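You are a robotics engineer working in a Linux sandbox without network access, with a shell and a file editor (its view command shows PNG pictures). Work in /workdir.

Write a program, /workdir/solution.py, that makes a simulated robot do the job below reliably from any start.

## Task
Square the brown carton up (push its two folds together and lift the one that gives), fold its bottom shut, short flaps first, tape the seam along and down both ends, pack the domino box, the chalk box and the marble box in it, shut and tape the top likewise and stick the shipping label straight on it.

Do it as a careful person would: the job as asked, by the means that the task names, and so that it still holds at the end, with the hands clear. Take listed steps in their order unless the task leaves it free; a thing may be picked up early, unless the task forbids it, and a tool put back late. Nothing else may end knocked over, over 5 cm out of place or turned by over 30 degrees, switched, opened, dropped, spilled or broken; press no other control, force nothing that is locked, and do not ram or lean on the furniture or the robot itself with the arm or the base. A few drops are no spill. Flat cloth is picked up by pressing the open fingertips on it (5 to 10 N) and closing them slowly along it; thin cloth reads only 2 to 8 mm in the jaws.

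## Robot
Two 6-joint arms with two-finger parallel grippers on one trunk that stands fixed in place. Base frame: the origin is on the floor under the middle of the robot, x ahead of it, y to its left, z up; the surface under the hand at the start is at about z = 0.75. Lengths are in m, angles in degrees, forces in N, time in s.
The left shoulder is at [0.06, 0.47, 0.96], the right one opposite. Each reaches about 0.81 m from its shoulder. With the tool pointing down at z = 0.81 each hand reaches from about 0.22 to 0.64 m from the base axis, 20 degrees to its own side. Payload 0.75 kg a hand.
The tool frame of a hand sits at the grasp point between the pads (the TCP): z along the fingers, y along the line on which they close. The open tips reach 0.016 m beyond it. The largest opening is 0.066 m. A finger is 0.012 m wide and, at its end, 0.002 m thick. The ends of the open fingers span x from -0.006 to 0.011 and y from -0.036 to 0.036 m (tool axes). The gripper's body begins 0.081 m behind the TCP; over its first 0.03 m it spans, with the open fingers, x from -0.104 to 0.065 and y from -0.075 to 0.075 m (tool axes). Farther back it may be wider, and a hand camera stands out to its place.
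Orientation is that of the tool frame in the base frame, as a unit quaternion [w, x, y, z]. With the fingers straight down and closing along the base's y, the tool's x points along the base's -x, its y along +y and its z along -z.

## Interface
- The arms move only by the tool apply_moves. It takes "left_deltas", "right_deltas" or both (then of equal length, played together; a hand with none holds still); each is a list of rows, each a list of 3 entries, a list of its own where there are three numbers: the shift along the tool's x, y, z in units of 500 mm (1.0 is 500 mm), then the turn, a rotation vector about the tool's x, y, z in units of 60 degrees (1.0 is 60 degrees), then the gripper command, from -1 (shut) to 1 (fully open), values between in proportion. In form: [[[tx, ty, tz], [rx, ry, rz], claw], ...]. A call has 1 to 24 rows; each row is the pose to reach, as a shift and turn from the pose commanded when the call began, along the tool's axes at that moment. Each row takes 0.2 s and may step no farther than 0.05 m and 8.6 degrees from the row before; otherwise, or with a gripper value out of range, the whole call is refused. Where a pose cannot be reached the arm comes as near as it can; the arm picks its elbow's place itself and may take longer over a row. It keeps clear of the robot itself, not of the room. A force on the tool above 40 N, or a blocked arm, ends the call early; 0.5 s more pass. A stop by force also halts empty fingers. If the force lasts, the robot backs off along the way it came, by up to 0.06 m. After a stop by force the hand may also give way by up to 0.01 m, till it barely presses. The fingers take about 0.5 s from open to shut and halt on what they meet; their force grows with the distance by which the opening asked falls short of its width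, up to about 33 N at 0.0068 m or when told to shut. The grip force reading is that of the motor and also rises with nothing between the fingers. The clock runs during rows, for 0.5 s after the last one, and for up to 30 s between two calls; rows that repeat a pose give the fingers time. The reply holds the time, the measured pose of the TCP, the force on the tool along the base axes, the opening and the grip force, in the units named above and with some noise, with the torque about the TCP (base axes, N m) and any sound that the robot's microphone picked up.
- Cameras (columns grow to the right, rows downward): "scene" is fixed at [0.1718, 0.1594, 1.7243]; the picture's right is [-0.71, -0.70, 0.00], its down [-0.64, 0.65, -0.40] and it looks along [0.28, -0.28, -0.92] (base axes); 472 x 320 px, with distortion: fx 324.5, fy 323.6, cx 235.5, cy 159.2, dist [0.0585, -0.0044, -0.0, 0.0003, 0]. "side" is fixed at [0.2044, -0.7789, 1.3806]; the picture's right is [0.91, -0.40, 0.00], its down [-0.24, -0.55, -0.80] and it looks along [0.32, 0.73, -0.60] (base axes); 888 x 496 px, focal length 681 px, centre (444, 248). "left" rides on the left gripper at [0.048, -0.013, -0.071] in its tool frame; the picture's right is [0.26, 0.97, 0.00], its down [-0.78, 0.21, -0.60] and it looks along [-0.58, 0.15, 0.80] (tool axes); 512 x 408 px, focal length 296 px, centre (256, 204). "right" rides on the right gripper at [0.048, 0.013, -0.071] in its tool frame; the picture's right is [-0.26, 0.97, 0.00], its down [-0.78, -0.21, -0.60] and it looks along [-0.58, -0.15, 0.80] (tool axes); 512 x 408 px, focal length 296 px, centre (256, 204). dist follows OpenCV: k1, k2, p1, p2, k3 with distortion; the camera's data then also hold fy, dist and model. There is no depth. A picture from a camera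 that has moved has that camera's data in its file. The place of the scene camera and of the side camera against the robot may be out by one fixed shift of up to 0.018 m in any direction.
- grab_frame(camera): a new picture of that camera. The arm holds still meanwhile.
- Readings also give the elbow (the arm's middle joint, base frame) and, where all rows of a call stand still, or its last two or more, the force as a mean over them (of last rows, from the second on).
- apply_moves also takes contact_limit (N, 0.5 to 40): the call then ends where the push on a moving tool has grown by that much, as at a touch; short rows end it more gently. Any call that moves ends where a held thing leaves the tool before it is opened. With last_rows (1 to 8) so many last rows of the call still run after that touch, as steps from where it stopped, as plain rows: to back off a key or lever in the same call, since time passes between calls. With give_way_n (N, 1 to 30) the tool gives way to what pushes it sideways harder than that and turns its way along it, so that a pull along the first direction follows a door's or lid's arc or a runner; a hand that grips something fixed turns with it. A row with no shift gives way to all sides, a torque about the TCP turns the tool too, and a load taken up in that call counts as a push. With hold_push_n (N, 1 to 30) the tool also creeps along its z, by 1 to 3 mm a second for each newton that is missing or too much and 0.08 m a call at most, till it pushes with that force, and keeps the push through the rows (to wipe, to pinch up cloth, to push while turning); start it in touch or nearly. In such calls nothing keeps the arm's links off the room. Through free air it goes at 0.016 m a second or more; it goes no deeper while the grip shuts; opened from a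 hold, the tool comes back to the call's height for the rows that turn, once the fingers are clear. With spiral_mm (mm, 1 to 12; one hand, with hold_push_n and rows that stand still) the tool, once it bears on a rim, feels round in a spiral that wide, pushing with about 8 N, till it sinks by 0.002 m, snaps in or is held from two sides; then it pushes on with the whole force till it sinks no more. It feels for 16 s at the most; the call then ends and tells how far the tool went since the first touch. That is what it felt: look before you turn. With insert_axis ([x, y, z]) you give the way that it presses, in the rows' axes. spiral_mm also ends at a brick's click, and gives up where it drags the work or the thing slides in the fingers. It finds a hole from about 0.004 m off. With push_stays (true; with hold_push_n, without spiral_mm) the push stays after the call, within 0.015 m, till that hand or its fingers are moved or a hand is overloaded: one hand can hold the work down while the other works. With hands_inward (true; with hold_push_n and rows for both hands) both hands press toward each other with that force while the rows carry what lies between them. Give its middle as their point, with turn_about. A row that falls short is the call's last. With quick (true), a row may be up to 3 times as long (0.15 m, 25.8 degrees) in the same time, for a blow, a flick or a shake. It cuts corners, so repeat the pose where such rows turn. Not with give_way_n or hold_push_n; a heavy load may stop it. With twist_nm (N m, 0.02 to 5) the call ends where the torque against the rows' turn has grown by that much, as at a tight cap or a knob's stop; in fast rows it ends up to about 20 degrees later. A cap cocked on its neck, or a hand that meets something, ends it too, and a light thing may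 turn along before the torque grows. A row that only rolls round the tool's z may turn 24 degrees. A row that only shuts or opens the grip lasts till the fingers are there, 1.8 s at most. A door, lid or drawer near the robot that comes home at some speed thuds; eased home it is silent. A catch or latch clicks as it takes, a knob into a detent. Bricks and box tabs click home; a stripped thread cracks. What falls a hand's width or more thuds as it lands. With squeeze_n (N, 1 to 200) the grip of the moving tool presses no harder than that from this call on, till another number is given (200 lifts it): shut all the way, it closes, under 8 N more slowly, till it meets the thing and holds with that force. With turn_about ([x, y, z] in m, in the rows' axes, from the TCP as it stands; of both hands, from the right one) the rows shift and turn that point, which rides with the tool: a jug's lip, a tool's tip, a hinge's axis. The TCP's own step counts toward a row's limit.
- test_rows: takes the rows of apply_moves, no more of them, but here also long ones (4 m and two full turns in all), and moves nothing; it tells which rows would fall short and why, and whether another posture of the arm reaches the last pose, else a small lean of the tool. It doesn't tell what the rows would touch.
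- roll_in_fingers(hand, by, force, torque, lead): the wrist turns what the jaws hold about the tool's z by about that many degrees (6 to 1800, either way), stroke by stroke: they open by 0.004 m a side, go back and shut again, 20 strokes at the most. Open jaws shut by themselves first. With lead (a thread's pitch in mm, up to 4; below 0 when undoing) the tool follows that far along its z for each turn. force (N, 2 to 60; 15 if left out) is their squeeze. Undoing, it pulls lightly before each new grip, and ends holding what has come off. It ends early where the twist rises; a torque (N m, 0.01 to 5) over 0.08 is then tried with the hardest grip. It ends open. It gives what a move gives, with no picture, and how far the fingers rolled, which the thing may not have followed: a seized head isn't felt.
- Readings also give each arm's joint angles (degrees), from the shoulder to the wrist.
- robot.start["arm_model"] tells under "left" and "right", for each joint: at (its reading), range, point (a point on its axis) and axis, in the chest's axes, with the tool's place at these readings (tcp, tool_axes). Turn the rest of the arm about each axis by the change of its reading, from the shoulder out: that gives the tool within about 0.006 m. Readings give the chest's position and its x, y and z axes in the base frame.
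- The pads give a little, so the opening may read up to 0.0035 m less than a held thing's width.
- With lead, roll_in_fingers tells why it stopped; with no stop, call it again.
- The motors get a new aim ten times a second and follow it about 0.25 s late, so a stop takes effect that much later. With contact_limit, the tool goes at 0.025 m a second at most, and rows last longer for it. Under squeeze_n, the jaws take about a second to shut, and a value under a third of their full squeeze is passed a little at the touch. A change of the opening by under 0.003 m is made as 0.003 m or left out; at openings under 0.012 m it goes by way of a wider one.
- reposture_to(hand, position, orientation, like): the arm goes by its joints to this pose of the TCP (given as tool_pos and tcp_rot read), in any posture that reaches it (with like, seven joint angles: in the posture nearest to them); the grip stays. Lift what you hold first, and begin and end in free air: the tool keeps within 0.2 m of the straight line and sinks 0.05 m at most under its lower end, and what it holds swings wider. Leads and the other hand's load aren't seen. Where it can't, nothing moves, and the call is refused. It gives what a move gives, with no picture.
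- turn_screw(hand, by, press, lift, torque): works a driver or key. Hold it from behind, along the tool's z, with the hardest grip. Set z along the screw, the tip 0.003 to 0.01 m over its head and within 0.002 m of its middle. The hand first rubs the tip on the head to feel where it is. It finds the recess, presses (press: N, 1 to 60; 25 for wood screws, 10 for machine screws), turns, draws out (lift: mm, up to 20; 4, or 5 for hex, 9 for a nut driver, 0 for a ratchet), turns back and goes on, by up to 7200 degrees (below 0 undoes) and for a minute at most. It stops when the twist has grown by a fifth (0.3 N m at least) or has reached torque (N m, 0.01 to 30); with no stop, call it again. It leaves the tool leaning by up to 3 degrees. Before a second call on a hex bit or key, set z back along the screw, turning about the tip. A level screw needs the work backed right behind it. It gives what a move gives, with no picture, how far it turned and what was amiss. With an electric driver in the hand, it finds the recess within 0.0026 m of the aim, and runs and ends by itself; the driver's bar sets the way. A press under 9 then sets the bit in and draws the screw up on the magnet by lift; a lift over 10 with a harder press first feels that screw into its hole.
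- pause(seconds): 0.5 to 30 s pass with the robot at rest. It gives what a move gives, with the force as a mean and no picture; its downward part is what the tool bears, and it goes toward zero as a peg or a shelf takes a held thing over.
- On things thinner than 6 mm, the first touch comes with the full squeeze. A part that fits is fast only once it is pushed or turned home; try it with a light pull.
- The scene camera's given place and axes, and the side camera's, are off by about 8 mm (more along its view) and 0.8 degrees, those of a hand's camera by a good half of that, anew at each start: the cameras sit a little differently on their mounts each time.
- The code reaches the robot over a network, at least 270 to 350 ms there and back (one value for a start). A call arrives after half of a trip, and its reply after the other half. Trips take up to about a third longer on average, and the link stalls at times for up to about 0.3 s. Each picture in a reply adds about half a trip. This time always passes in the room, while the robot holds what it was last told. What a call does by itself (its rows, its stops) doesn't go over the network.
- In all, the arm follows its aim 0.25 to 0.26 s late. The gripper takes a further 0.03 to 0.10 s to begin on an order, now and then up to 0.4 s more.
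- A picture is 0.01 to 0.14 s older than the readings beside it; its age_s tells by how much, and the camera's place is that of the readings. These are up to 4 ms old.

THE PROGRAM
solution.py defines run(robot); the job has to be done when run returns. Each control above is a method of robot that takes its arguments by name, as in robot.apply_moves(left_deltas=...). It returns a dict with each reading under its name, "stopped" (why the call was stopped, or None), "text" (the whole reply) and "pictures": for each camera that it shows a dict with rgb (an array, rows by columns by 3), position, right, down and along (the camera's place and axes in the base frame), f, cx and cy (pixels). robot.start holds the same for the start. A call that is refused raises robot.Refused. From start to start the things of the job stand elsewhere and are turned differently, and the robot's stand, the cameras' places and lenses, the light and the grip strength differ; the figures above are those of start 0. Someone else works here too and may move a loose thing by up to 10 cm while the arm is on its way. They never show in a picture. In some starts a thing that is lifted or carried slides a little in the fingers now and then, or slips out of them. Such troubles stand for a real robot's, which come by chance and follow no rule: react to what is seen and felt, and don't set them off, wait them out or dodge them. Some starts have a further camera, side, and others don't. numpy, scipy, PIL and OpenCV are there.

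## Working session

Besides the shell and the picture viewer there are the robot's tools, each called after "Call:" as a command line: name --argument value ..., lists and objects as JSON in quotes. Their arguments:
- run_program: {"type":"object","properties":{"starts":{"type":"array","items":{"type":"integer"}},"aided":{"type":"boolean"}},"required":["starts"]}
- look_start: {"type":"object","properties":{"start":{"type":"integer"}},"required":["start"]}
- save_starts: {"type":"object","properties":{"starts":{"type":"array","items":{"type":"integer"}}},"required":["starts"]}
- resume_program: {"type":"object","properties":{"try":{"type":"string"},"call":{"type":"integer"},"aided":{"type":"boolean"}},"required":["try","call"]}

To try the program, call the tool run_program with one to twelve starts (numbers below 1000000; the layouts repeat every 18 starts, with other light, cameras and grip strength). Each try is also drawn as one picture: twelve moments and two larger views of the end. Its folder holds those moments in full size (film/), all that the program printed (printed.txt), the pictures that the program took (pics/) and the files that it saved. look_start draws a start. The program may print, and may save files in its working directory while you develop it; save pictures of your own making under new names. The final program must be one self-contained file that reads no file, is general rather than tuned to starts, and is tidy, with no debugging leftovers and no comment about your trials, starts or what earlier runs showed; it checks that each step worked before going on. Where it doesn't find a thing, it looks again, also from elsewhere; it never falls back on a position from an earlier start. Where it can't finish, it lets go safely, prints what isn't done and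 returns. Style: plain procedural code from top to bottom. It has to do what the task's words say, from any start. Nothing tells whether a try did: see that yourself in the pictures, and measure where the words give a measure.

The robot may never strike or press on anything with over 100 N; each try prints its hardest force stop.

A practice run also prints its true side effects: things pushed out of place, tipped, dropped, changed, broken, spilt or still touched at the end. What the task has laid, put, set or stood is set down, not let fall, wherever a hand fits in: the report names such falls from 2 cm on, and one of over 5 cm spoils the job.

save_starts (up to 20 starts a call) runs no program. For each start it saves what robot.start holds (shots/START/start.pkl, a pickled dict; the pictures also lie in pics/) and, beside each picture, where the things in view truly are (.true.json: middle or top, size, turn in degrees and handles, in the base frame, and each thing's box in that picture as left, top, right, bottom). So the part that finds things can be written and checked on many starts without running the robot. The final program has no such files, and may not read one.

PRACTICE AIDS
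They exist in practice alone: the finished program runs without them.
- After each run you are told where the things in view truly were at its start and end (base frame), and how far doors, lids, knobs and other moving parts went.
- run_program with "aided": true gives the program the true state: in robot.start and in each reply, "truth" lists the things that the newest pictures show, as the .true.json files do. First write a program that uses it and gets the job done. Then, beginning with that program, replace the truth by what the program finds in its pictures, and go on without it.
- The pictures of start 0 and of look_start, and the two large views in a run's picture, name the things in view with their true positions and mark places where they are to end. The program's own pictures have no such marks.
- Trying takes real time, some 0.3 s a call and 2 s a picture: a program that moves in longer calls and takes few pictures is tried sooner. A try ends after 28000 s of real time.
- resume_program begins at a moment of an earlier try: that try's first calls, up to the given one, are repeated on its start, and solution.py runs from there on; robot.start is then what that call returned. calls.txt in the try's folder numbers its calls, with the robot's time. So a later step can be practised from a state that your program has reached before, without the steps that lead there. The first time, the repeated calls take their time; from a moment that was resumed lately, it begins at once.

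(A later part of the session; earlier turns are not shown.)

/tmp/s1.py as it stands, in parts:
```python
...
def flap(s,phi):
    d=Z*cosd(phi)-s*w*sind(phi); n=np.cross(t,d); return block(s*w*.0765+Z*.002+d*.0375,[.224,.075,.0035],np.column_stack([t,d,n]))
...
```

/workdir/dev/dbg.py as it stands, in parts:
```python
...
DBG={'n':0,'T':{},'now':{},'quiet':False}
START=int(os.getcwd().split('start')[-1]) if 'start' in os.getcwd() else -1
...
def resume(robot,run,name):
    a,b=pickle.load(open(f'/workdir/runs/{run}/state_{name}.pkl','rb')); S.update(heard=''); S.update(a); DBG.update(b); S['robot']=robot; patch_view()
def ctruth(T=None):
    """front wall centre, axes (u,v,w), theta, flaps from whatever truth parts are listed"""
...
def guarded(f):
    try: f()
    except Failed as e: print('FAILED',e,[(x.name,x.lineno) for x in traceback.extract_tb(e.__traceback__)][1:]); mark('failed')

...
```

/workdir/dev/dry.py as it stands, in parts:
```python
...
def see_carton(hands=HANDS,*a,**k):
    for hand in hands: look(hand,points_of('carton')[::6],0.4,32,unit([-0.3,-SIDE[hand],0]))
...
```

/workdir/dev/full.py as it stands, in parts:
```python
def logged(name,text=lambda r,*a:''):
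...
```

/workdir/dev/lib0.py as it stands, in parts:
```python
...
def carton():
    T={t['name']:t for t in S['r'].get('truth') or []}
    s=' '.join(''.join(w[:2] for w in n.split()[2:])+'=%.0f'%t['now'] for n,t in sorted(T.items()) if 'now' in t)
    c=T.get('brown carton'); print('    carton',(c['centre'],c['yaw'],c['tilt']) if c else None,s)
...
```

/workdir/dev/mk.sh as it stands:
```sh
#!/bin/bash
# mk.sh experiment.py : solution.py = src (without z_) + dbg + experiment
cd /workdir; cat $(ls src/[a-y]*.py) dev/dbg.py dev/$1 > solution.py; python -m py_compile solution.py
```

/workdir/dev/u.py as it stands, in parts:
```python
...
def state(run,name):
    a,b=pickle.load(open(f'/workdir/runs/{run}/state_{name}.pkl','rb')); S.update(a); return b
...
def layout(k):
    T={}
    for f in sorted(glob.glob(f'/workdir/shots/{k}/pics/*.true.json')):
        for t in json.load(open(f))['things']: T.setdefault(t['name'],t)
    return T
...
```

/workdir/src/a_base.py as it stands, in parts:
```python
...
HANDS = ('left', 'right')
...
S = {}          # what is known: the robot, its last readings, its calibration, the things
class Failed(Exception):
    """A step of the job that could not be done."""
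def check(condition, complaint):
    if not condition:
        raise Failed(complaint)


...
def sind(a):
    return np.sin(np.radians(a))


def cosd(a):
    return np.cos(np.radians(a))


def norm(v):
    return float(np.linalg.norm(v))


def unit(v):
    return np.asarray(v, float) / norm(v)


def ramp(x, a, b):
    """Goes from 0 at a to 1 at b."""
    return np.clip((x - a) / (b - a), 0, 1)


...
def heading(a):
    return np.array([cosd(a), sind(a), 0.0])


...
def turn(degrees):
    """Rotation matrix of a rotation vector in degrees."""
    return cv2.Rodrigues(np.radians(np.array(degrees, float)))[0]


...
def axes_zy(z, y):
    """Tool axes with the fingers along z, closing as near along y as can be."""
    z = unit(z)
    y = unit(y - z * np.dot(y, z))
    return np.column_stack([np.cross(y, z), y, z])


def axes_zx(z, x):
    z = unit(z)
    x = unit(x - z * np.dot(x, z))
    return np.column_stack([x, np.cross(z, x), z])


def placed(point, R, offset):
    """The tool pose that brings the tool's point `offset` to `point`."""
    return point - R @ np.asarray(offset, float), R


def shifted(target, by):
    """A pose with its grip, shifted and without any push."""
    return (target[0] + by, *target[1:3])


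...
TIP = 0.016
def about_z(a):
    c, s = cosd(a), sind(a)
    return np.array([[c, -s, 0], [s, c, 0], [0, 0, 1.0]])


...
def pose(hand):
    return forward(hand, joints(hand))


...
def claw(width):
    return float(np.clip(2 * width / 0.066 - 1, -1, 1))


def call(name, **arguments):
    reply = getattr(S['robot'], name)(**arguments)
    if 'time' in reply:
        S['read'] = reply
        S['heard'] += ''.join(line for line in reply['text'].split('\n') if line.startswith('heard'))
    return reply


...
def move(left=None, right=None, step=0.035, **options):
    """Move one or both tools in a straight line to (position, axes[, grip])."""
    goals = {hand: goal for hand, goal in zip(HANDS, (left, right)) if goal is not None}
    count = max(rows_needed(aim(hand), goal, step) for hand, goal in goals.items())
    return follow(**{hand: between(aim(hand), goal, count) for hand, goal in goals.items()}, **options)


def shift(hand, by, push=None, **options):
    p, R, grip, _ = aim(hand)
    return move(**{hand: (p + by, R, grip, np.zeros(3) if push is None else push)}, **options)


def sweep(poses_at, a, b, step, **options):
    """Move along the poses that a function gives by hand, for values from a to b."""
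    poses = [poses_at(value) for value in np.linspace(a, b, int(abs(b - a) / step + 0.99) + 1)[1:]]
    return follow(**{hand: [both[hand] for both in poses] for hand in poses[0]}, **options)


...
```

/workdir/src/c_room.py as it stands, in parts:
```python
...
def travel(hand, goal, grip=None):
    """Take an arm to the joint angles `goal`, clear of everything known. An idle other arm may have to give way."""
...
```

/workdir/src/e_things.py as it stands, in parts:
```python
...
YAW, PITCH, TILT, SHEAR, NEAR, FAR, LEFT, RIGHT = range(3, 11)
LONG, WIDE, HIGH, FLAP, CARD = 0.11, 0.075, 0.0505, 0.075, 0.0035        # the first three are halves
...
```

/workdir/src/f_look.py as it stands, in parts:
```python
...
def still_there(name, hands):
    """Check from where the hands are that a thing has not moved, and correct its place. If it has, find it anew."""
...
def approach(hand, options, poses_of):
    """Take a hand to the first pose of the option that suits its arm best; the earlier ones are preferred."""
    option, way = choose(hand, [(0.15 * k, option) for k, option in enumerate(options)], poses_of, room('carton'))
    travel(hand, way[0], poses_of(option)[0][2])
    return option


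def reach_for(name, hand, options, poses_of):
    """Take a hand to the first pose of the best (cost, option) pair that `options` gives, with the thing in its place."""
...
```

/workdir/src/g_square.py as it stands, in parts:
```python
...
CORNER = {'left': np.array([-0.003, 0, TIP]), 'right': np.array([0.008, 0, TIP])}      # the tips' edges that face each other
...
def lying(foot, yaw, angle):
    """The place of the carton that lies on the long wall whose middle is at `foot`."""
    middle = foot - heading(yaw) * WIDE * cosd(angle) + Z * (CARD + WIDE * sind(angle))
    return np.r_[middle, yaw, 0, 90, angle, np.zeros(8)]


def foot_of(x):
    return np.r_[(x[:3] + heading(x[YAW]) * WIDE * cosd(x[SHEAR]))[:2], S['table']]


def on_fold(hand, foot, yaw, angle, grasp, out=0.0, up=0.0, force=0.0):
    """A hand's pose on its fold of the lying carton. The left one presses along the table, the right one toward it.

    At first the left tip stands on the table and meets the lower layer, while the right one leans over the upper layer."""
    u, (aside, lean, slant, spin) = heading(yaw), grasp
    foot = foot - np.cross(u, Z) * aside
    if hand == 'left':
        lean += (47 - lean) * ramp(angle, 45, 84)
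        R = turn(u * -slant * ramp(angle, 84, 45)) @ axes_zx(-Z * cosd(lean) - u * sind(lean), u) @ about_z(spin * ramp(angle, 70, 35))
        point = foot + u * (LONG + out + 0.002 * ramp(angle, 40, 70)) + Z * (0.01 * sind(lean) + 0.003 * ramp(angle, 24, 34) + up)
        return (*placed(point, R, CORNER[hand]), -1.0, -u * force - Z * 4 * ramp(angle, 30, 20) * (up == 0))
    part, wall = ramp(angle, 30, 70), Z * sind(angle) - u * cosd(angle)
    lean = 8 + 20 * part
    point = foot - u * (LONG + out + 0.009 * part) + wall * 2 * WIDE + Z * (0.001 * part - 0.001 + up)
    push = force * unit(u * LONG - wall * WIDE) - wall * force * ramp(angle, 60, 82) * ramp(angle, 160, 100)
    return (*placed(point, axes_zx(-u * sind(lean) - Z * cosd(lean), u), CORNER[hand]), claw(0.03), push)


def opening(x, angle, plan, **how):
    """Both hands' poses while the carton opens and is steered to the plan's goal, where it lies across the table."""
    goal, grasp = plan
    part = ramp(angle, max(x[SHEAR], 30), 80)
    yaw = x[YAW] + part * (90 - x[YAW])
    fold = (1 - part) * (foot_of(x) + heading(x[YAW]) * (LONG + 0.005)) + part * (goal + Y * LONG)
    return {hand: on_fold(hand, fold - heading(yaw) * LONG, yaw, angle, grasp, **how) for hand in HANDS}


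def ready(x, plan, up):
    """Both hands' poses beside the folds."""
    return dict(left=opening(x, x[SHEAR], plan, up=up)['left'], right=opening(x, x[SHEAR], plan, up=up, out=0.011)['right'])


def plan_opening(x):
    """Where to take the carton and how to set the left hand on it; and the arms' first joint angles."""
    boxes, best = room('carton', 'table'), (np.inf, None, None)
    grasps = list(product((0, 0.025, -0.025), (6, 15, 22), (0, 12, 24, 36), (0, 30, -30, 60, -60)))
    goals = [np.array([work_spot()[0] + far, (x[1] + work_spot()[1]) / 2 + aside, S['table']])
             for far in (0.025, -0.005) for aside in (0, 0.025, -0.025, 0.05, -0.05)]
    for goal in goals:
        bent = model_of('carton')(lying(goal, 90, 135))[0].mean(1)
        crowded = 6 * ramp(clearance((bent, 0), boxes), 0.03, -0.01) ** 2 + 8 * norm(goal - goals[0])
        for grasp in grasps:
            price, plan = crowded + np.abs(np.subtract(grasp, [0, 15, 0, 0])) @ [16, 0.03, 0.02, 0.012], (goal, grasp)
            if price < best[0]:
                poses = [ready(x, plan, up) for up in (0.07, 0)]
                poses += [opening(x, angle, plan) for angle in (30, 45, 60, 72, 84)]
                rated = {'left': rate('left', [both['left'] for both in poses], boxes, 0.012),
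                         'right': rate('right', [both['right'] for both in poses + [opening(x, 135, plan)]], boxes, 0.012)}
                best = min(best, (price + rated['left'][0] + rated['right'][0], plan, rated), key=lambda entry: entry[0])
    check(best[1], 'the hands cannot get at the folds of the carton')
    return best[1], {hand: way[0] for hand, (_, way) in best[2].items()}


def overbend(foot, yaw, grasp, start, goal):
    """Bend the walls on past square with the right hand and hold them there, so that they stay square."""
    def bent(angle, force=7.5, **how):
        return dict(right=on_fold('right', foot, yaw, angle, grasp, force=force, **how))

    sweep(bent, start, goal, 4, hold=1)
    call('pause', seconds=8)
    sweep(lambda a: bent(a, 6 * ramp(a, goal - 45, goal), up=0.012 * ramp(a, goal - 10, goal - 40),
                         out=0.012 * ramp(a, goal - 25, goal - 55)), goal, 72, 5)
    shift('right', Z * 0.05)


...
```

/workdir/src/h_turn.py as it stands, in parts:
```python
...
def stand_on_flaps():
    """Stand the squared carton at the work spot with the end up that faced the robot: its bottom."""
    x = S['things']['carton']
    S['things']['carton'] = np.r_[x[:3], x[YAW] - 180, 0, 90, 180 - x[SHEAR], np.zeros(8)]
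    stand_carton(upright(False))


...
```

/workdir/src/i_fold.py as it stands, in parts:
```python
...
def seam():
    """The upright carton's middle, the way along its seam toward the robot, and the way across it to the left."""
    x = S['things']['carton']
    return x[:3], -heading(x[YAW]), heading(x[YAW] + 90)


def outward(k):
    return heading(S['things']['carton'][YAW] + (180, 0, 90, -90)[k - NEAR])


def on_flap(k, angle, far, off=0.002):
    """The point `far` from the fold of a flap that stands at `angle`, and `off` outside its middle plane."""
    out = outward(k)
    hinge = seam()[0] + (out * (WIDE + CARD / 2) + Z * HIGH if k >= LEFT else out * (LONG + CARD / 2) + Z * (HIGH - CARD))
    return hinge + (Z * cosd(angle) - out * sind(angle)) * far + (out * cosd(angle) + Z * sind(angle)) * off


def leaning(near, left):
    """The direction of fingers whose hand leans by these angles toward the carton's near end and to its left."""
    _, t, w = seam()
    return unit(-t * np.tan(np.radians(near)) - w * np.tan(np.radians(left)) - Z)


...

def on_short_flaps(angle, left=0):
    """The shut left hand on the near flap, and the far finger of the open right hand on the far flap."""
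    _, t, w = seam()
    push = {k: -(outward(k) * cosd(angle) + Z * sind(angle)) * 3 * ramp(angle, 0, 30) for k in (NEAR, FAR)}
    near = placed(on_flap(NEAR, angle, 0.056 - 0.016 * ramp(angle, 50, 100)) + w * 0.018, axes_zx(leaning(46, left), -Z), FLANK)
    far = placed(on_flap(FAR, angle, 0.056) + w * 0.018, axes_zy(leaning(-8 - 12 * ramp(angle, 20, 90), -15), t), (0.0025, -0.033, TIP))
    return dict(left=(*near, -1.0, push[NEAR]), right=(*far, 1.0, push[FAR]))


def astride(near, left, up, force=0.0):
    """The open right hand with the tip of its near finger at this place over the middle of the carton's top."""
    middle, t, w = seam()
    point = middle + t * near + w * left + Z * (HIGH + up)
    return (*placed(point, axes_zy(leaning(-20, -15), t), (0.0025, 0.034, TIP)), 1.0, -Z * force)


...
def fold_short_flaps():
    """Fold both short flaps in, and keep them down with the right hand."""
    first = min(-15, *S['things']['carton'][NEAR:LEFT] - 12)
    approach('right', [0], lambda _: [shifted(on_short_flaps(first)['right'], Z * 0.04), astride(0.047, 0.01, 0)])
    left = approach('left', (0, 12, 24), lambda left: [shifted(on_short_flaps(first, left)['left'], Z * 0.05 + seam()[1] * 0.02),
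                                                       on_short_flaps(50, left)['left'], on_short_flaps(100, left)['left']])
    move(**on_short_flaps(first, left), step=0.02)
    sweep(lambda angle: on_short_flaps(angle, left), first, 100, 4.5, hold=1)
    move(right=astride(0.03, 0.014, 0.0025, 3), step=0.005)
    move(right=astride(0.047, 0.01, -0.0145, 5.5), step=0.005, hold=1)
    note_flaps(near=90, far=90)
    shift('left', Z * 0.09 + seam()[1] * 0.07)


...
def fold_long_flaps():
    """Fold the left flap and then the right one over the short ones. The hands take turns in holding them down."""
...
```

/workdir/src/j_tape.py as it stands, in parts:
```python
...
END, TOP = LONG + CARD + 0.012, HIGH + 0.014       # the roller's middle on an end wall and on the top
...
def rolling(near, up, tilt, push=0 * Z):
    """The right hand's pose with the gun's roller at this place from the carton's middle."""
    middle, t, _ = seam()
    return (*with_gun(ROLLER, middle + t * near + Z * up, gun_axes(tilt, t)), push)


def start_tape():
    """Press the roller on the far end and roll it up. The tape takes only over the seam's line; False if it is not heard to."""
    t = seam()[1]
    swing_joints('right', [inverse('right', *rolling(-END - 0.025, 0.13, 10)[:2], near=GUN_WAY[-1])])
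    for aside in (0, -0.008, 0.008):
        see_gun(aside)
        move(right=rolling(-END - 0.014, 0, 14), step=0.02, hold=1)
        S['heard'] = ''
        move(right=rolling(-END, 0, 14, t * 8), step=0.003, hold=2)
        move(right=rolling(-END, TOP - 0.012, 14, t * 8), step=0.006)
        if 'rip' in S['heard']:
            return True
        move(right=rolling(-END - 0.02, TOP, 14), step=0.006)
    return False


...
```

View /workdir/v/a.png

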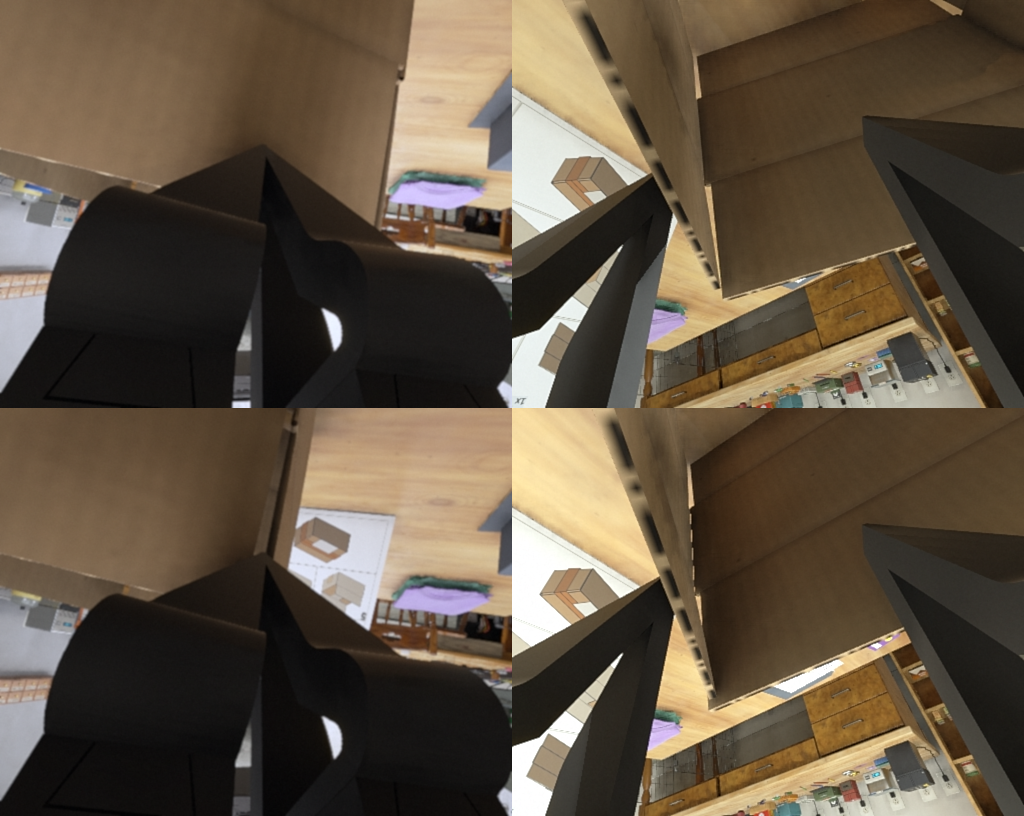

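```bash
cd /workdir
cat > dev/e59.py <<'E'

def stages():
    x=S['things']['carton']; plan,first=plan_opening(x); print(plan)
    for hand in HANDS: travel(hand, first[hand], ready(x, plan, 0)[hand][2])
    still_there('carton',HANDS); x=S['things']['carton'].copy(); c0=ctruth()[0].copy()
    for grasp in [(0,15,0,0),(0,6,0,0),(0,11,0,0),(0,22,0,0),(0,30,0,0),(0,15,24,0),(0,15,0,30),(0,15,0,-30),(0,15,24,60),(0,15,24,-60),(0,15,0,0)]:
        plan=(plan[0],grasp); x[:2]=S['things']['carton'][:2]+(ctruth()[0]-c0)[:2]
        def rdy(up): return dict(left=opening(x,2,plan,up=up)['left'],right=opening(x,2,plan,up=up-0.002,out=0.019)['right'])
        try:
            move(**rdy(0.02),step=0.02); move(**rdy(0),step=0.004,hold=1)
            out=[]
            for a,f in ((2.6,1),(4,6),(6,10),(7,14),(8,18),(8,22)):
                move(**opening(x,a,plan,force=f),step=0.003,hold=1); c=ctruth()
                l,r=(pose(h)[0]+pose(h)[1]@CORNER[h] for h in HANDS)
                out.append('%d:th%.1f up%.1f z%.1f d%.0f F%.0f'%(f,c[2],np.degrees(np.arcsin(c[1][2,0])),(c[0]+c[1][:,0]*.11)[2]*1000,norm(l-r)*1000,(S['read']['left_wrist_force'][1]-S['read']['right_wrist_force'][1])/2))
                if c[2]>4.5: break
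            print(grasp,'Lz %.0f'%(l[2]*1000),' | '.join(out))
            move(**opening(x,2.6,plan,force=3),step=0.008)
            move(**opening(x,2,plan,out=0.008,up=0.005),step=0.006)
            move(**rdy(0.02))
        except Failed as e: print(grasp,e)
def run(robot):
    resume(robot,'077_start1','survey1'); DBG['quiet']=True; guarded(stages)
E
bash dev/mk.sh e59.py
```

```text
(no output)
```

Call:
resume_program --try "077_start1" --call 38 --aided true

```text
start 1: the program ran to its end; ended at 241 s after 114 calls; force stops 0; side effects: none; picture: runs/079_start1/film.png
truly, at the start (base frame, m): domino box middle [0.273, 0.247, 0.773], turned -98.0 degrees; brown carton inside top [0.317, -0.008, 0.828], turned -90.0 degrees; chalk box middle [0.361, 0.214, 0.77], turned -91.0 degrees; marble box middle [0.375, 0.323, 0.778], turned -87.0 degrees; shipping label middle [0.487, 0.228, 0.831], turned -95.0 degrees; brown carton left wall middle [0.362, 0.027, 0.758], turned to 2.0 degrees (shut 90.0, open 0.0); brown carton front bottom flap middle [0.273, -0.009, 0.752], turned to 0.0 degrees (shut 90.0, open 0.0); brown carton left bottom flap middle [0.277, 0.027, 0.758], turned to 0.0 degrees (shut 90.0, open 0.0); brown carton back wall middle [0.363, -0.158, 0.761], turned to 178.0 degrees (shut 90.0, open 0.0); brown carton front top flap middle [0.451, -0.008, 0.752], turned to 0.0 degrees (shut 90.0, open 0.0); brown carton left top flap middle [0.447, 0.028, 0.758], turned to 0.0 degrees (shut 90.0, open 0.0); brown carton back bottom flap middle [0.274, -0.158, 0.761], turned to 0.0 degrees (shut 90.0, open 0.0); brown carton back top flap middle [0.452, -0.157, 0.761], turned to 0.0 degrees (shut 90.0, open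 0.0); black packing board middle [0.391, 0.272, 0.753], turned -95.0 degrees; brown carton right wall middle [0.363, -0.193, 0.754], turned to 2.0 degrees (shut 90.0, open 0.0); brown carton right bottom flap middle [0.278, -0.194, 0.754], turned to -0.0 degrees (shut 90.0, open 0.0)
truly, at the end (base frame, m): brown carton middle [0.368, 0.055, 0.752], turned -94.0 degrees; domino box middle [0.277, 0.261, 0.773], turned -98.0 degrees; brown carton inside top [0.324, 0.058, 0.829], turned -94.0 degrees; chalk box middle [0.369, 0.251, 0.77], turned -94.0 degrees; marble box middle [0.379, 0.337, 0.778], turned -87.0 degrees; shipping label middle [0.491, 0.241, 0.831], turned -95.0 degrees; brown carton left wall middle [0.37, 0.09, 0.758], turned to 2.0 degrees (shut 90.0, open 0.0); brown carton right wall middle [0.357, -0.13, 0.754], turned to 2.0 degrees (shut 90.0, open 0.0); brown carton left bottom flap middle [0.286, 0.096, 0.758], turned to 0.0 degrees (shut 90.0, open 0.0); brown carton right top flap middle [0.442, -0.135, 0.754], turned to 0.0 degrees (shut 90.0, open 0.0); black packing board middle [0.395, 0.285, 0.753], turned -95.0 degrees; brown carton left top flap middle [0.455, 0.085, 0.758], turned to -0.2 degrees (shut 90.0, open 0.0); brown carton back wall middle [0.359, -0.094, 0.761], turned to 178.0 degrees (shut 90.0, open 0.0); brown carton right bottom flap middle [0.272, -0.124, 0.754], turned to 0.0 degrees (shut 90.0, open 0.0); brown carton front bottom flap middle [0.28, 0.061, 0.752], turned to 0.2 degrees (shut 90.0, open 0.0); brown carton back top flap middle [0.448, -0.1, 0.761], turned to 0.1 degrees (shut 90.0, open 0.0)
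truly, parts that move: brown carton left wall turns from 90 (shut) to 0 (open) degrees: 2 at the start, 2 to 6.5 on the way, 2 at the end; brown carton front bottom flap turns from 90 (shut) to 0 (open) degrees: 0 at the start, 0 to 0.4 on the way, 0.2 at the end; brown carton left bottom flap turns from 90 (shut) to 0 (open) degrees: 0 at the start, 0 to 0 on the way, 0 at the end; brown carton back wall turns from 90 (shut) to 0 (open) degrees: 178 at the start, 173.5 to 178 on the way, 178 at the end; brown carton front top flap turns from 90 (shut) to 0 (open) degrees: 0 at the start, 0 to 0.2 on the way, 0.2 at the end; brown carton left top flap turns from 90 (shut) to 0 (open) degrees: 0 at the start, -0.2 to 0 on the way, -0.2 at the end; brown carton back bottom flap turns from 90 (shut) to 0 (open) degrees: 0 at the start, 0 to 0 on the way, 0 at the end; brown carton back top flap turns from 90 (shut) to 0 (open) degrees: 0 at the start, 0 to 0.1 on the way, 0.1 at the end
(array([ 0.42  , -0.1242,  0.7489]), (0, 15, 0, 0))
(0, 15, 0, 0) Lz 752 1:th2.0 up0.1 z752.3 d374 F7 | 6:th2.0 up-0.3 z752.3 d374 F13 | 10:th3.7 up-0.5 z752.4 d374 F14 | 14:th5.7 up0.0 z752.3 d374 F17
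(0, 6, 0, 0) Lz 750 1:th2.0 up-0.1 z751.8 d375 F9 | 6:th2.0 up-0.4 z752.4 d375 F12 | 10:th2.0 up-1.0 z752.7 d375 F16 | 14:th2.0 up-1.4 z752.2 d375 F19 | 18:th2.0 up-1.6 z752.7 d375 F21 | 22:th2.0 up-1.7 z752.4 d375 F26
(0, 11, 0, 0) Lz 751 1:th2.0 up0.2 z753.0 d374 F7 | 6:th2.0 up-0.2 z752.6 d374 F11 | 10:th2.0 up-1.0 z752.7 d374 F14 | 14:th2.0 up-1.3 z752.3 d374 F18 | 18:th6.5 up0.1 z752.4 d373 F21
(0, 22, 0, 0) Lz 753 1:th2.0 up0.3 z753.4 d373 F8 | 6:th2.0 up-0.2 z752.8 d373 F11 | 10:th2.0 up-1.0 z752.9 d373 F15 | 14:th2.0 up-1.3 z753.2 d374 F20 | 18:th6.3 up0.1 z753.0 d373 F22
(0, 30, 0, 0) Lz 763 1:th2.0 up0.1 z752.3 d364 F2 | 6:th2.0 up-0.4 z752.4 d364 F5 | 10:th2.0 up-1.0 z752.5 d364 F10 | 14:th2.0 up-1.5 z752.1 d364 F13 | 18:th2.0 up-1.8 z751.7 d364 F18 | 22:th2.2 up-1.8 z752.1 d356 F14
(0, 15, 24, 0) Lz 758 1:th2.0 up0.1 z752.4 d372 F7 | 6:th2.1 up-0.0 z752.5 d372 F8 | 10:th3.7 up0.0 z752.6 d372 F14 | 14:th4.6 up0.0 z752.5 d370 F18
(0, 15, 0, 30) Lz 757 1:th2.0 up0.1 z752.4 d381 F13 | 6:th2.5 up0.1 z752.6 d381 F17 | 10:th3.3 up0.0 z752.4 d380 F19 | 14:th4.4 up0.0 z752.4 d374 F18 | 18:th5.9 up0.0 z752.2 d368 F20
(0, 15, 0, -30) Lz 758 1:th2.0 up0.1 z752.4 d382 F16 | 6:th2.4 up0.1 z752.5 d382 F18 | 10:th3.7 up0.1 z752.7 d373 F15 | 14:th4.7 up0.1 z752.5 d371 F17
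(0, 15, 24, 60) Lz 754 1:th2.0 up0.1 z752.4 d381 F12 | 6:th2.0 up0.1 z752.7 d380 F13 | 10:th3.6 up0.1 z752.3 d377 F16 | 14:th4.8 up0.1 z752.4 d375 F20
(0, 15, 24, -60) Lz 760 1:th2.0 up0.1 z752.4 d380 F14 | 6:th2.2 up-0.0 z752.6 d380 F18 | 10:th3.6 up0.1 z752.5 d378 F19 | 14:th4.4 up-0.0 z752.2 d373 F20 | 18:th5.8 up0.0 z752.3 d371 F27
(0, 15, 0, 0) Lz 758 1:th2.0 up0.1 z752.4 d379 F11 | 6:th2.3 up0.0 z752.5 d380 F16 | 10:th3.6 up0.0 z752.3 d379 F19 | 14:th4.3 up-0.0 z752.2 d375 F19 | 18:th6.0 up-0.0 z752.1 d367 F21
```

```bash
cd /workdir
cat dev/dry.py dev/mocks.py | head -120; cat dev/all.txt
```

```text
# dry.py eN.py run:mark [run:mark ...] [-v] : runs stages() of an experiment on a kinematic mock
import sys,os,traceback,builtins
exec(open('/workdir/dev/u.py').read())
os.makedirs('/tmp/dry',exist_ok=True); os.chdir('/tmp/dry')
exec(open('/workdir/dev/dbg.py').read()); exec(open('/workdir/dev/'+sys.argv[1]).read())
V='-v' in sys.argv; say=builtins.print
def where(): return '>'.join('%s:%d'%(x.name,x.lineno) for x in traceback.extract_stack()[:-2] if x.filename=='<string>' and x.name not in('<module>','follow','move','sweep','shift','swing_joints','stages','travel','move_exactly'))
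def play(tracks,**o):
    worst={}; q5=99; lim=99; parts={n:shape_at(n)[1] for n in S['things'] if n!='carton' and n not in IGNORE}; parts['trunk']=TRUNK
    for k in range(max(map(len,tracks.values()))):
        for h,tr in tracks.items(): S[h]['aim'],S[h]['grip'],S[h]['push']=tr[min(k,len(tr)-1)]
        B={h:body(h,S[h]['aim'],S[h]['grip']) for h in HANDS}
        for h in tracks:
            q=S[h]['aim']; q5=min(q5,abs(q[4])); lim=min(lim,(q-LIMITS[:,0]).min(),(LIMITS[:,1]-q).min(),q[2]-20)
            for n,b in parts.items(): worst[h[0]+':'+n]=min(worst.get(h[0]+':'+n,9),clearance(B[h],b))
        worst['arms']=min(worst.get('arms',9),apart(*B.values()))
    DBG['t']=DBG.get('t',0)+max(map(len,tracks.values()))*.2+1
    bad=' '.join('%s=%.0f'%(k,v*1000) for k,v in worst.items() if v<0.012)+(' q5=%.0f'%q5 if q5<17 and 'travel' not in str(traceback.extract_stack()) else '')+(' lim=%.0f'%lim if lim<6 else '')
    flip=len(tracks)==1 and 'swing_joints' in str(traceback.extract_stack()) and q5<17
    if flip and not V and bad.strip().startswith('q5'): return True
    if 'worst' in DBG:
        for k,v in [(k,v*1000) for k,v in worst.items()]+[('q5',99 if flip else q5),('lim',lim)]:
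            if v<DBG['worst'].get(k,(25,))[0]: DBG['worst'][k]=(v,where().split('>')[-1])
    elif bad.strip() or V: say('   ',where(),bad,[np.round(S[h]['aim']).astype(int).tolist() for h in tracks])
    return True
IGNORE=set()
def call(n,**k): return S['read']
_move=move
def move(*a,**k):
    S['heard']='rip'+' snap'*('cut_tape' in str(traceback.extract_stack())); return _move(*a,**k)
def joints(h): return S[h]['aim']
def gap(h): return (S[h]['grip']+1)*.033
def sync(h): pass
def reposture(h,q,c): S[h]["aim"]=q
def picture(h): return None
def see_carton_again(shots): pass
def see_carton(hands=HANDS,*a,**k):
    for hand in hands: look(hand,points_of('carton')[::6],0.4,32,unit([-0.3,-SIDE[hand],0]))
def locate(name,shots): return True
rep=side=scene=mark=lambda *a,**k:None
if os.path.exists('/workdir/dev/mocks.py'): exec(open('/workdir/dev/mocks.py').read())
for arg in sys.argv[2:]:
    if arg[0]=='-': continue
    r,m=arg.split(':'); S.clear(); state(r,m); patch_view(); DBG['t']=0; t0=time.process_time(); say(r)
    try: stages(); say('    ok, robot time %.0f cpu %.0f'%(DBG['t'],time.process_time()-t0))
    except Failed as e: say('    FAILED',[(x.name,x.lineno) for x in traceback.extract_tb(e.__traceback__)][2:],e)
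DRY=True
def still_there(name,hands): return True
_gap=gap
def gap(h):
    st=str(traceback.extract_stack())
    if S[h]['grip']>-1 or sys._getframe(1).f_code.co_name in('body','situated'): return _gap(h)
    if 'pick_box' in st or 'set_box' in st:
        f=sys._getframe()
        while f.f_code.co_name not in('pick_box','set_box'): f=f.f_back
        return ITEMS[f.f_locals['name']][1]
    return 0.02 if 'gun' not in S['things'] else 0.003
if 'flare_flaps' in globals():
    _flare=flare_flaps
    def flare_flaps(): _flare(); note_flaps(left=-25,right=-25)
    _set_box=set_box
    def set_box(h,name,grasp,way): say('      ',h,name,np.round(way[-1],3),'lean %.0f'%np.degrees(np.arccos(-grasp[1][2,2])),'camera %.0f'%grasp[1][0,0]); _set_box(h,name,grasp,way)
    _pick=pick_box
    def pick_box(h,name,*a): IGNORE.add(name); return _pick(h,name,*a)
def seen_grasp(h,name,g): return g
009_start0:survey 009_start1:survey 060_start2:survey 060_start3:survey 060_start4:survey 060_start5:survey 060_start6:survey 009_start7:survey 060_start8:survey
```

```bash
cd /workdir && cp -r src /tmp/src_077 && cp -r src dev/src_077 && python - <<'E'
import re
s=open('src/g_square.py').read()
old=s[s.index('def on_fold('):s.index('def opening(')]
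new='''def tip_axes(u, lean, slant, spin):
    """The axes of the left hand that leans away from the fold, slants along it and is spun about its fingers."""
    return turn(u * -slant) @ axes_zx(-Z * cosd(lean) - u * sind(lean), u) @ about_z(spin)


def lean_for(slant, spin, height):
    """The lean at which the foremost corner of the left tip is this high, when the tip stands on the table."""
    def miss(lean):
        corners = np.array(list(product((-0.003, 0.008), (-0.002, 0.002), [0]))) @ tip_axes(X, lean, slant, spin).T
        return abs(corners[corners[:, 0] < corners[:, 0].min() + 0.0002, 2].mean() - corners[:, 2].min() - height)
    return min(range(8, 31), key=miss)


def on_fold(hand, foot, yaw, angle, grasp, out=0.0, up=0.0, force=0.0):
    """A hand's pose on its fold of the lying carton. The left one presses along the table, the right one toward it.

    At first the left tip stands on the table and meets the fold between its layers, while the right one leans over it."""
    u, (aside, lean, slant, spin) = heading(yaw), grasp
    foot = foot - np.cross(u, Z) * aside
    if hand == 'left':
        R = tip_axes(u, lean + (47 - lean) * ramp(angle, 45, 84), slant * ramp(angle, 84, 45), spin * ramp(angle, 70, 35))
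        point = foot + u * (LONG + out + 0.002 * ramp(angle, 40, 70)) + Z * (0.0026 + 0.003 * ramp(angle, 24, 34) + 0.005 * ramp(angle, 45, 84) + up)
        return (*placed(point, R, CORNER[hand]), -1.0, -u * force - Z * 4 * ramp(angle, 30, 20) * (up == 0))
    part, wall = ramp(angle, 30, 70), Z * sind(angle) - u * cosd(angle)
    lean = 8 + 20 * part
    point = foot - u * (LONG + out + 0.009 * part) + wall * 2 * WIDE + Z * (0.001 * part - 0.001 + up)
    push = force * unit(u * LONG - wall * WIDE) - wall * force * ramp(angle, 60, 82) * ramp(angle, 160, 100)
    return (*placed(point, axes_zx(-u * sind(lean) - Z * cosd(lean), u), CORNER[hand]), claw(0.03), push)


'''
s=s.replace(old,new)
s=s.replace("right=opening(x, x[SHEAR], plan, up=up, out=0.011)['right'])","right=opening(x, x[SHEAR], plan, up=up - 0.002, out=0.019)['right'])")
s=s.replace("def plan_opening(x):","def plan_opening(x, height):")
s=s.replace("grasps = list(product((0, 0.025, -0.025), (6, 15, 22), (0, 12, 24, 36), (0, 30, -30, 60, -60)))",
"""grasps = [(aside, lean_for(slant, spin, height), slant, spin)
              for slant, spin in product((0, 12, 24, 36), (0, 15, -15, 30, -30)) for aside in (0, 0.025, -0.025)]""")
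s=s.replace("np.abs(np.subtract(grasp, [0, 15, 0, 0])) @ [16, 0.03, 0.02, 0.012]","np.abs(np.subtract(grasp, [0, 15, 0, 0])) @ [16, 0.05, 0.02, 0.04]")
s=s.replace("poses + [opening(x, 135, plan)]","poses + [opening(x, 120, plan)]")
old=s[s.index('def overbend('):]
new='''def fold_distance(angle):
    return 2 * norm(X * LONG + heading(angle) * WIDE)


def tip_distance():
    left, right = (pose(hand)[0] + pose(hand)[1] @ CORNER[hand] for hand in HANDS)
    return norm(left - right)


def folds_give(x, plan):
    """Push the folds together and lift the right one a little. Whether they then come closer, as the walls part."""
    first = x[SHEAR]
    for angle, force in ((2.6, 1), (4, 6), (6, 10), (7, 14), (8, 18)):
        move(**opening(x, max(angle, first), plan, force=force), step=0.003, hold=1)
        if not -0.005 < tip_distance() - fold_distance(max(angle, first)) < 0.016:
            return False
    spare = tip_distance() - fold_distance(max(8, first))
    for angle, force in ((15, 18), (22, 15), (28, 14)):
        move(**opening(x, max(angle, first), plan, force=force), step=0.003, hold=1)
        if not -0.009 < tip_distance() - fold_distance(max(angle, first)) - spare < 0.0035:
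            return False
    return True


def open_carton(height):
    """Push the folds together, lift the right one and take it on past square."""
    for _ in range(3):
        x = S['things']['carton']
        plan, first = plan_opening(x, height)
        for hand in HANDS:
            travel(hand, first[hand], ready(x, plan, 0)[hand][2])
        if still_there('carton', HANDS):
            break
    x = S['things']['carton']
    move(**ready(x, plan, 0.012), step=0.02)
    move(**ready(x, plan, 0), step=0.003, hold=1)
    if not folds_give(x, plan):
        move(**opening(x, x[SHEAR], plan, force=3), step=0.008)
        move(**opening(x, x[SHEAR], plan, out=0.008, up=0.005), step=0.006)
        move(**ready(x, plan, 0.07))
        return
    sweep(lambda angle: opening(x, angle, plan, force=14 - 8 * ramp(angle, 35, 80)), max(28, x[SHEAR]), 84, 3, hold=1)
    S['things']['carton'] = lying(plan[0], 90, 76)
    shift('left', Y * 0.012 + Z * 0.02, step=0.008)
    shift('left', Y * 0.07 + Z * 0.17)

    def bent(angle, force=7.5, **how):
        return dict(right=on_fold('right', plan[0], 90, angle, plan[1], force=force, **how))

    sweep(bent, 84, 120, 4, hold=1)
    call('pause', seconds=4)
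    sweep(lambda a: bent(a, 6 * ramp(a, 75, 120), up=0.012 * ramp(a, 110, 80), out=0.012 * ramp(a, 95, 65)), 120, 60, 5)
    shift('right', Z * 0.07)


def on_top_fold(x, angle, sense, force=0.0, out=0.0, up=0.0):
    """The right hand astride the upper fold of the lying carton: one tip on its top, the other on its right wall."""
    u, high = heading(x[YAW]), 2 * WIDE * sind(angle) + CARD - 0.0125
    point = foot_of(x) - u * (LONG + CARD / sind(angle) + high * cosd(angle) / sind(angle) + out) + Z * (CARD + high + up)
    push = force * (u * 0.3 * ramp(angle, x[SHEAR], 100) * ramp(angle, 135, 105) - Z * np.interp(angle, (70, 92), (0.4, 1)))
    return (*placed(point, axes_zy(u * sind(18) - Z * cosd(18), u * sense), (0.0025, -0.02 * sense, TIP)), claw(0.04), push)


def overbend(goal):
    """Bend the walls on past square and hold them there, so that they spring back to square."""
    def poses_of(sense):
        x = S['things']['carton']
        return [on_top_fold(x, x[SHEAR], sense, 0, 0.012, 0.06)] + [on_top_fold(x, angle, sense) for angle in (x[SHEAR], 110, goal)]

    sense = reach_for('carton', 'right', lambda: [(0, 1), (0, -1)], poses_of)
    x = S['things']['carton']
    move(right=on_top_fold(x, x[SHEAR], sense, 0, 0.012, 0.008), step=0.02)
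    move(right=on_top_fold(x, x[SHEAR], sense, 0, 0.006), step=0.004)
    sweep(lambda angle: dict(right=on_top_fold(x, angle, sense, 8 * ramp(angle, x[SHEAR] - 6, x[SHEAR] + 10))), x[SHEAR], goal, 3.5, hold=1)
    call('pause', seconds=8)
    sweep(lambda angle: dict(right=on_top_fold(x, angle, sense, 6 * ramp(angle, goal - 35, goal), 0.008 * ramp(angle, 105, 90),
                                               0.006 * ramp(angle, 115, 95))), goal, 88, 4)
    shift('right', Z * 0.06)
    S['things']['carton'] = lying(foot_of(x), x[YAW], 90)


def square_up():
    heights, goal = [0.003, 0.0026, 0.0034, 0.003, 0.0022, 0.0038], 138
    for _ in range(9):
        if S['things']['carton'][SHEAR] < 62:
            check(heights, 'the carton stays flat')
            open_carton(heights.pop(0))
        else:
            overbend(goal)
            goal += 3
        x = S['things']['carton']
        see_carton(shear=True, guesses=[lying(foot_of(x), x[YAW], angle) for angle in (2, 20, 40, 60, 76, 90, 104)])
        x = S['things']['carton']
        if x[SHEAR] > 84:
            return
        S['things']['carton'] = lying(foot_of(x), x[YAW], x[SHEAR] if x[SHEAR] > 8 else 2)
    raise Failed('the carton does not come square')
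'''
s=s.replace(old,new)
open('src/g_square.py','w').write(s)

s=open('src/i_fold.py').read()
old=s[s.index('def on_short_flaps('):s.index('def astride(')]
new='''def on_short_flaps(angle, left=0, sense=1):
    """The lower finger of the left hand on the near flap, and the far finger of the right hand on the far flap.

    They bear with their pads, for the carton would slip off the bare fingers and fall flat again."""
    _, t, w = seam()
    push = {k: -(outward(k) * cosd(angle) + Z * sind(angle)) * 3 * ramp(angle, 0, 30) for k in (NEAR, FAR)}
    width = np.interp(angle, (55, 85), (0.036, 0.012))
    near = placed(on_flap(NEAR, angle, 0.056 - 0.016 * ramp(angle, 50, 100)) + w * 0.018, axes_zy(leaning(46, left), Z * sense),
                  (0.0025, -sense * (width / 2 + 0.002 * ramp(angle, 40, 60)), TIP))
    far = placed(on_flap(FAR, angle, 0.056) + w * 0.018, axes_zy(leaning(-8 - 12 * ramp(angle, 20, 90), -15), t), (0.0025, -0.033, TIP))
    return dict(left=(*near, claw(width), push[NEAR]), right=(*far, 1.0, push[FAR]))


'''
s=s.replace(old,new)
s=s.replace('''    left = approach('left', (0, 12, 24), lambda left: [shifted(on_short_flaps(first, left)['left'], Z * 0.05 + seam()[1] * 0.02),
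                                                       on_short_flaps(50, left)['left'], on_short_flaps(100, left)['left']])
    move(**on_short_flaps(first, left), step=0.02)
    sweep(lambda angle: on_short_flaps(angle, left), first, 100, 4.5, hold=1)
''','''    how = approach('left', list(product((0, 12, 24), (1, -1))), lambda how: [
        shifted(on_short_flaps(first, *how)['left'], Z * 0.04 + seam()[1] * 0.035), *(on_short_flaps(a, *how)['left'] for a in (50, 100))])
    move(**on_short_flaps(first, *how), step=0.02)
    sweep(lambda angle: on_short_flaps(angle, *how), first, 100, 4.5, hold=1)
''')
open('src/i_fold.py','w').write(s)

s=open('src/j_tape.py').read()
s=s.replace('''        move(right=rolling(-END - 0.014, 0, 14), step=0.02, hold=1)
        S['heard'] = ''
        move(right=rolling(-END, 0, 14, t * 8), step=0.003, hold=2)
        move(right=rolling(-END, TOP - 0.012, 14, t * 8), step=0.006)
        if 'rip' in S['heard']:''','''        move(right=rolling(-END - 0.014, -0.005, 14), step=0.02, hold=1)
        S['heard'] = ''
        move(right=rolling(-END, -0.005, 14, t * 8), step=0.003, hold=2)
        move(right=rolling(-END, TOP - 0.012, 14, t * 8), step=0.006)
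        S['heard'] = S['heard'].rpartition('snap')[2]
        if 'rip' in S['heard']:''')
open('src/j_tape.py','w').write(s)
E
python - <<'E'
exec(open('/workdir/dev/u.py').read())
for k in (9,17):
    T=layout(k)
    for n,t in T.items():
        if 'flap' not in n: print(k,n,{a:b for a,b in t.items() if a not in('name','box')})
    break
print(os.listdir('/workdir/shots'))
state('077_start0','survey1'); print(S['things']); T=layout(0); print({n:(t.get('centre'),t.get('yaw')) for n,t in T.items() if 'flap' not in n})
E
```

```text
9 brown carton {'centre': [0.416, -0.11, 0.752], 'size': [0.22, 0.101, 0.004], 'yaw': -106.0, 'tilt': 0, 'foot_top_z': [0.75, 0.754]}
9 domino box {'centre': [0.249, 0.155, 0.773], 'size': [0.14, 0.05, 0.034], 'yaw': -93.0, 'tilt': 0, 'foot_top_z': [0.756, 0.79]}
9 brown carton inside {'top': [0.373, -0.097, 0.829], 'size': [0.208, 0.138], 'yaw': -106.0}
9 chalk box {'centre': [0.339, 0.13, 0.77], 'size': [0.09, 0.054, 0.028], 'yaw': -86.0, 'tilt': 0, 'foot_top_z': [0.756, 0.784]}
9 marble box {'centre': [0.344, 0.24, 0.778], 'size': [0.055, 0.055, 0.045], 'yaw': -82.0, 'tilt': 0, 'foot_top_z': [0.756, 0.801]}
9 shipping label {'centre': [0.464, 0.155, 0.831], 'size': [0.076, 0.114, 0.0], 'yaw': -90.0, 'tilt': 0, 'foot_top_z': [0.83, 0.832]}
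9 black packing board {'centre': [0.364, 0.19, 0.753], 'size': [0.24, 0.4, 0.006], 'yaw': -90.0, 'tilt': 0, 'foot_top_z': [0.75, 0.756]}
9 label feeder {'centre': [0.49, 0.155, 0.793], 'size': [0.12, 0.118, 0.075], 'yaw': -90.0, 'tilt': 0, 'foot_top_z': [0.756, 0.831]}
9 brown carton left wall {'centre': [0.425, -0.076, 0.759], 'moves': 'turns', 'axis': [-0.96, 0.27, 0.0], 'pivot': [0.405, -0.148, 0.76], 'now': 2.0, 'shut_open': [90.0, 0.0]}
9 brown carton back wall {'centre': [0.375, -0.254, 0.761], 'moves': 'turns', 'axis': [-0.96, 0.27, 0.0], 'pivot': [0.345, -0.36, 0.76], 'now': 178.0, 'shut_open': [90.0, 0.0]}
9 brown carton right wall {'centre': [0.366, -0.288, 0.755], 'moves': 'turns', 'axis': [-0.96, 0.27, 0.0], 'pivot': [0.386, -0.216, 0.754], 'now': 2.0, 'shut_open': [90.0, 0.0]}
['3', '8', '5', '17', '9', '2', '11', '13', '6', '14', '7', '0', '10', '15', '12', '16', '4', '1']
{'domino box': array([ 0.3214,  0.1479,  0.7559, 82.4452]), 'chalk box': array([ 0.4095,  0.1152,  0.7545, 89.3808]), 'marble box': array([0.4233, 0.225 , 0.756 , 3.2571]), 'label': array([ 0.5361,  0.1304,  0.7554, -4.4686]), 'gun': array([  0.439 ,  -0.52  ,   0.7516, 368.947 ]), 'stand': array([ 0.648 , -0.2734,  0.7494,  0.7728]), 'carton': array([ 0.398 , -0.1795,  0.7554, 59.4588,  0.    , 90.    ,  2.    ,  0.    ,  0.    ,  0.    ,  0.    ,  0.    ,  0.    ,  0.    ,  0.    ])}
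{'brown carton': ([0.44, -0.107, 0.752], -120.0), 'domino box': ([0.322, 0.154, 0.773], -97.0), 'brown carton inside': (None, -120.0), 'chalk box': ([0.41, 0.123, 0.77], -90.0), 'marble box': ([0.423, 0.232, 0.778], -86.0), 'shipping label': ([0.537, 0.139, 0.831], -94.0), 'black packing board': ([0.439, 0.181, 0.753], -94.0), 'label feeder': ([0.563, 0.137, 0.793], -94.0), 'brown carton left wall': ([0.458, -0.077, 0.758], None), 'brown carton back wall': ([0.366, -0.237, 0.761], None), 'brown carton right wall': ([0.348, -0.268, 0.754], None)}
```

```bash
cd /workdir && cat > dev/e60.py <<'E'

def stages():
    DBG['worst']={}
    say('   ',[plan_opening(S['things']['carton'],h)[0][1] for h in (0.003,)])
    square_up(); stand_on_flaps(); fold_short_flaps(); say('   ',np.round(S['left']['aim']),{k:(round(v[0]),v[1]) for k,v in DBG['worst'].items()})
E
timeout 550 python dev/dry.py e60.py $(cat dev/all.txt)
```

```text
009_start0
    [(0.025, 11, 12, -30)]
    [ 82.  32.  61. -43.  67. -19.] {'lim': (10, 'open_carton:124'), 'l:label': (7, 'folds_give:107'), 'l:chalk box': (22, 'open_carton:132'), 'r:trunk': (19, 'carry_carton:60'), 'arms': (14, 'fold_short_flaps:117')}
    ok, robot time 121 cpu 10
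009_start1
    [(0, 16, 0, 0)]
    [ 82.  33.  61. -43.  66. -19.] {'r:gun': (17, 'open_carton:124'), 'l:chalk box': (24, 'open_carton:124'), 'lim': (16, 'carry_carton:64'), 'r:trunk': (16, 'carry_carton:60'), 'arms': (14, 'fold_short_flaps:117')}
    ok, robot time 130 cpu 4
060_start2
    [(0, 13, 24, 0)]
    [ 82.  32.  60. -43.  67. -20.] {'lim': (14, 'look:24'), 'l:label': (13, 'open_carton:124'), 'l:chalk box': (16, 'open_carton:130'), 'l:domino box': (24, 'open_carton:132'), 'r:trunk': (16, 'carry:370'), 'arms': (14, 'fold_short_flaps:117')}
    ok, robot time 118 cpu 6
060_start3
    [(0, 16, 0, 0)]
    [ 82.  32.  61. -43.  67. -20.] {'lim': (14, 'look:24'), 'l:domino box': (14, 'folds_give:102'), 'l:chalk box': (25, 'folds_give:102'), 'r:trunk': (20, 'carry_carton:60'), 'arms': (14, 'fold_short_flaps:117')}
    ok, robot time 118 cpu 4
060_start4
    [(0.025, 13, 24, 0)]
    [ 82.  32.  60. -43.  67. -20.] {'lim': (10, 'folds_give:102'), 'l:domino box': (12, 'folds_give:102'), 'l:chalk box': (17, 'folds_give:102'), 'r:trunk': (22, 'reach_for:145'), 'arms': (14, 'fold_short_flaps:117')}
    ok, robot time 123 cpu 7
060_start5
    [(0, 21, 24, 30)]
    [ 80.  33.  59. -42.  66. -22.] {'lim': (6, 'open_carton:130'), 'l:domino box': (6, 'open_carton:132'), 'r:trunk': (20, 'carry_carton:60'), 'arms': (14, 'fold_short_flaps:117')}
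    ok, robot time 123 cpu 9
060_start6
    [(0, 16, 0, 0)]
    [ 82.  32.  61. -43.  67. -20.] {'lim': (15, 'look:24'), 'r:trunk': (20, 'carry_carton:60'), 'arms': (14, 'fold_short_flaps:117')}
    ok, robot time 128 cpu 3
009_start7
    [(0, 14, 12, 0)]
    [ 82.  32.  61. -43.  67. -20.] {'l:chalk box': (11, 'folds_give:102'), 'l:label': (22, 'open_carton:124'), 'lim': (15, 'look:24'), 'r:trunk': (20, 'carry_carton:60'), 'arms': (14, 'fold_short_flaps:117')}
    ok, robot time 121 cpu 6
060_start8
    [(0, 14, 12, 0)]
    [ 82.  32.  61. -43.  67. -19.] {'lim': (15, 'look:24'), 'r:trunk': (19, 'carry_carton:60'), 'arms': (14, 'fold_short_flaps:117')}
    ok, robot time 130 cpu 4
```

```bash
cd /workdir
cat dev/full.py > dev/e61.py; cat >> dev/e61.py <<'E'

def stages(): fold_short_flaps(); fold_long_flaps()
def run(robot):
    resume(robot,'077_start3','stand_on_flaps1'); DBG['quiet']=True; guarded(stages)
E
cat dev/full.py > dev/e62.py; cat >> dev/e62.py <<'E'

logged('folds_give',lambda r,x,plan:(r,plan[1])); logged('overbend',cstate); logged('see_carton',cstate)
def stages(): square_up(); stand_on_flaps(); fold_short_flaps()
def run(robot):
    resume(robot,'077_start%d'%START,'survey1'); DBG['quiet']=True; guarded(stages)
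E
bash dev/mk.sh e61.py
```

```text
(no output)
```

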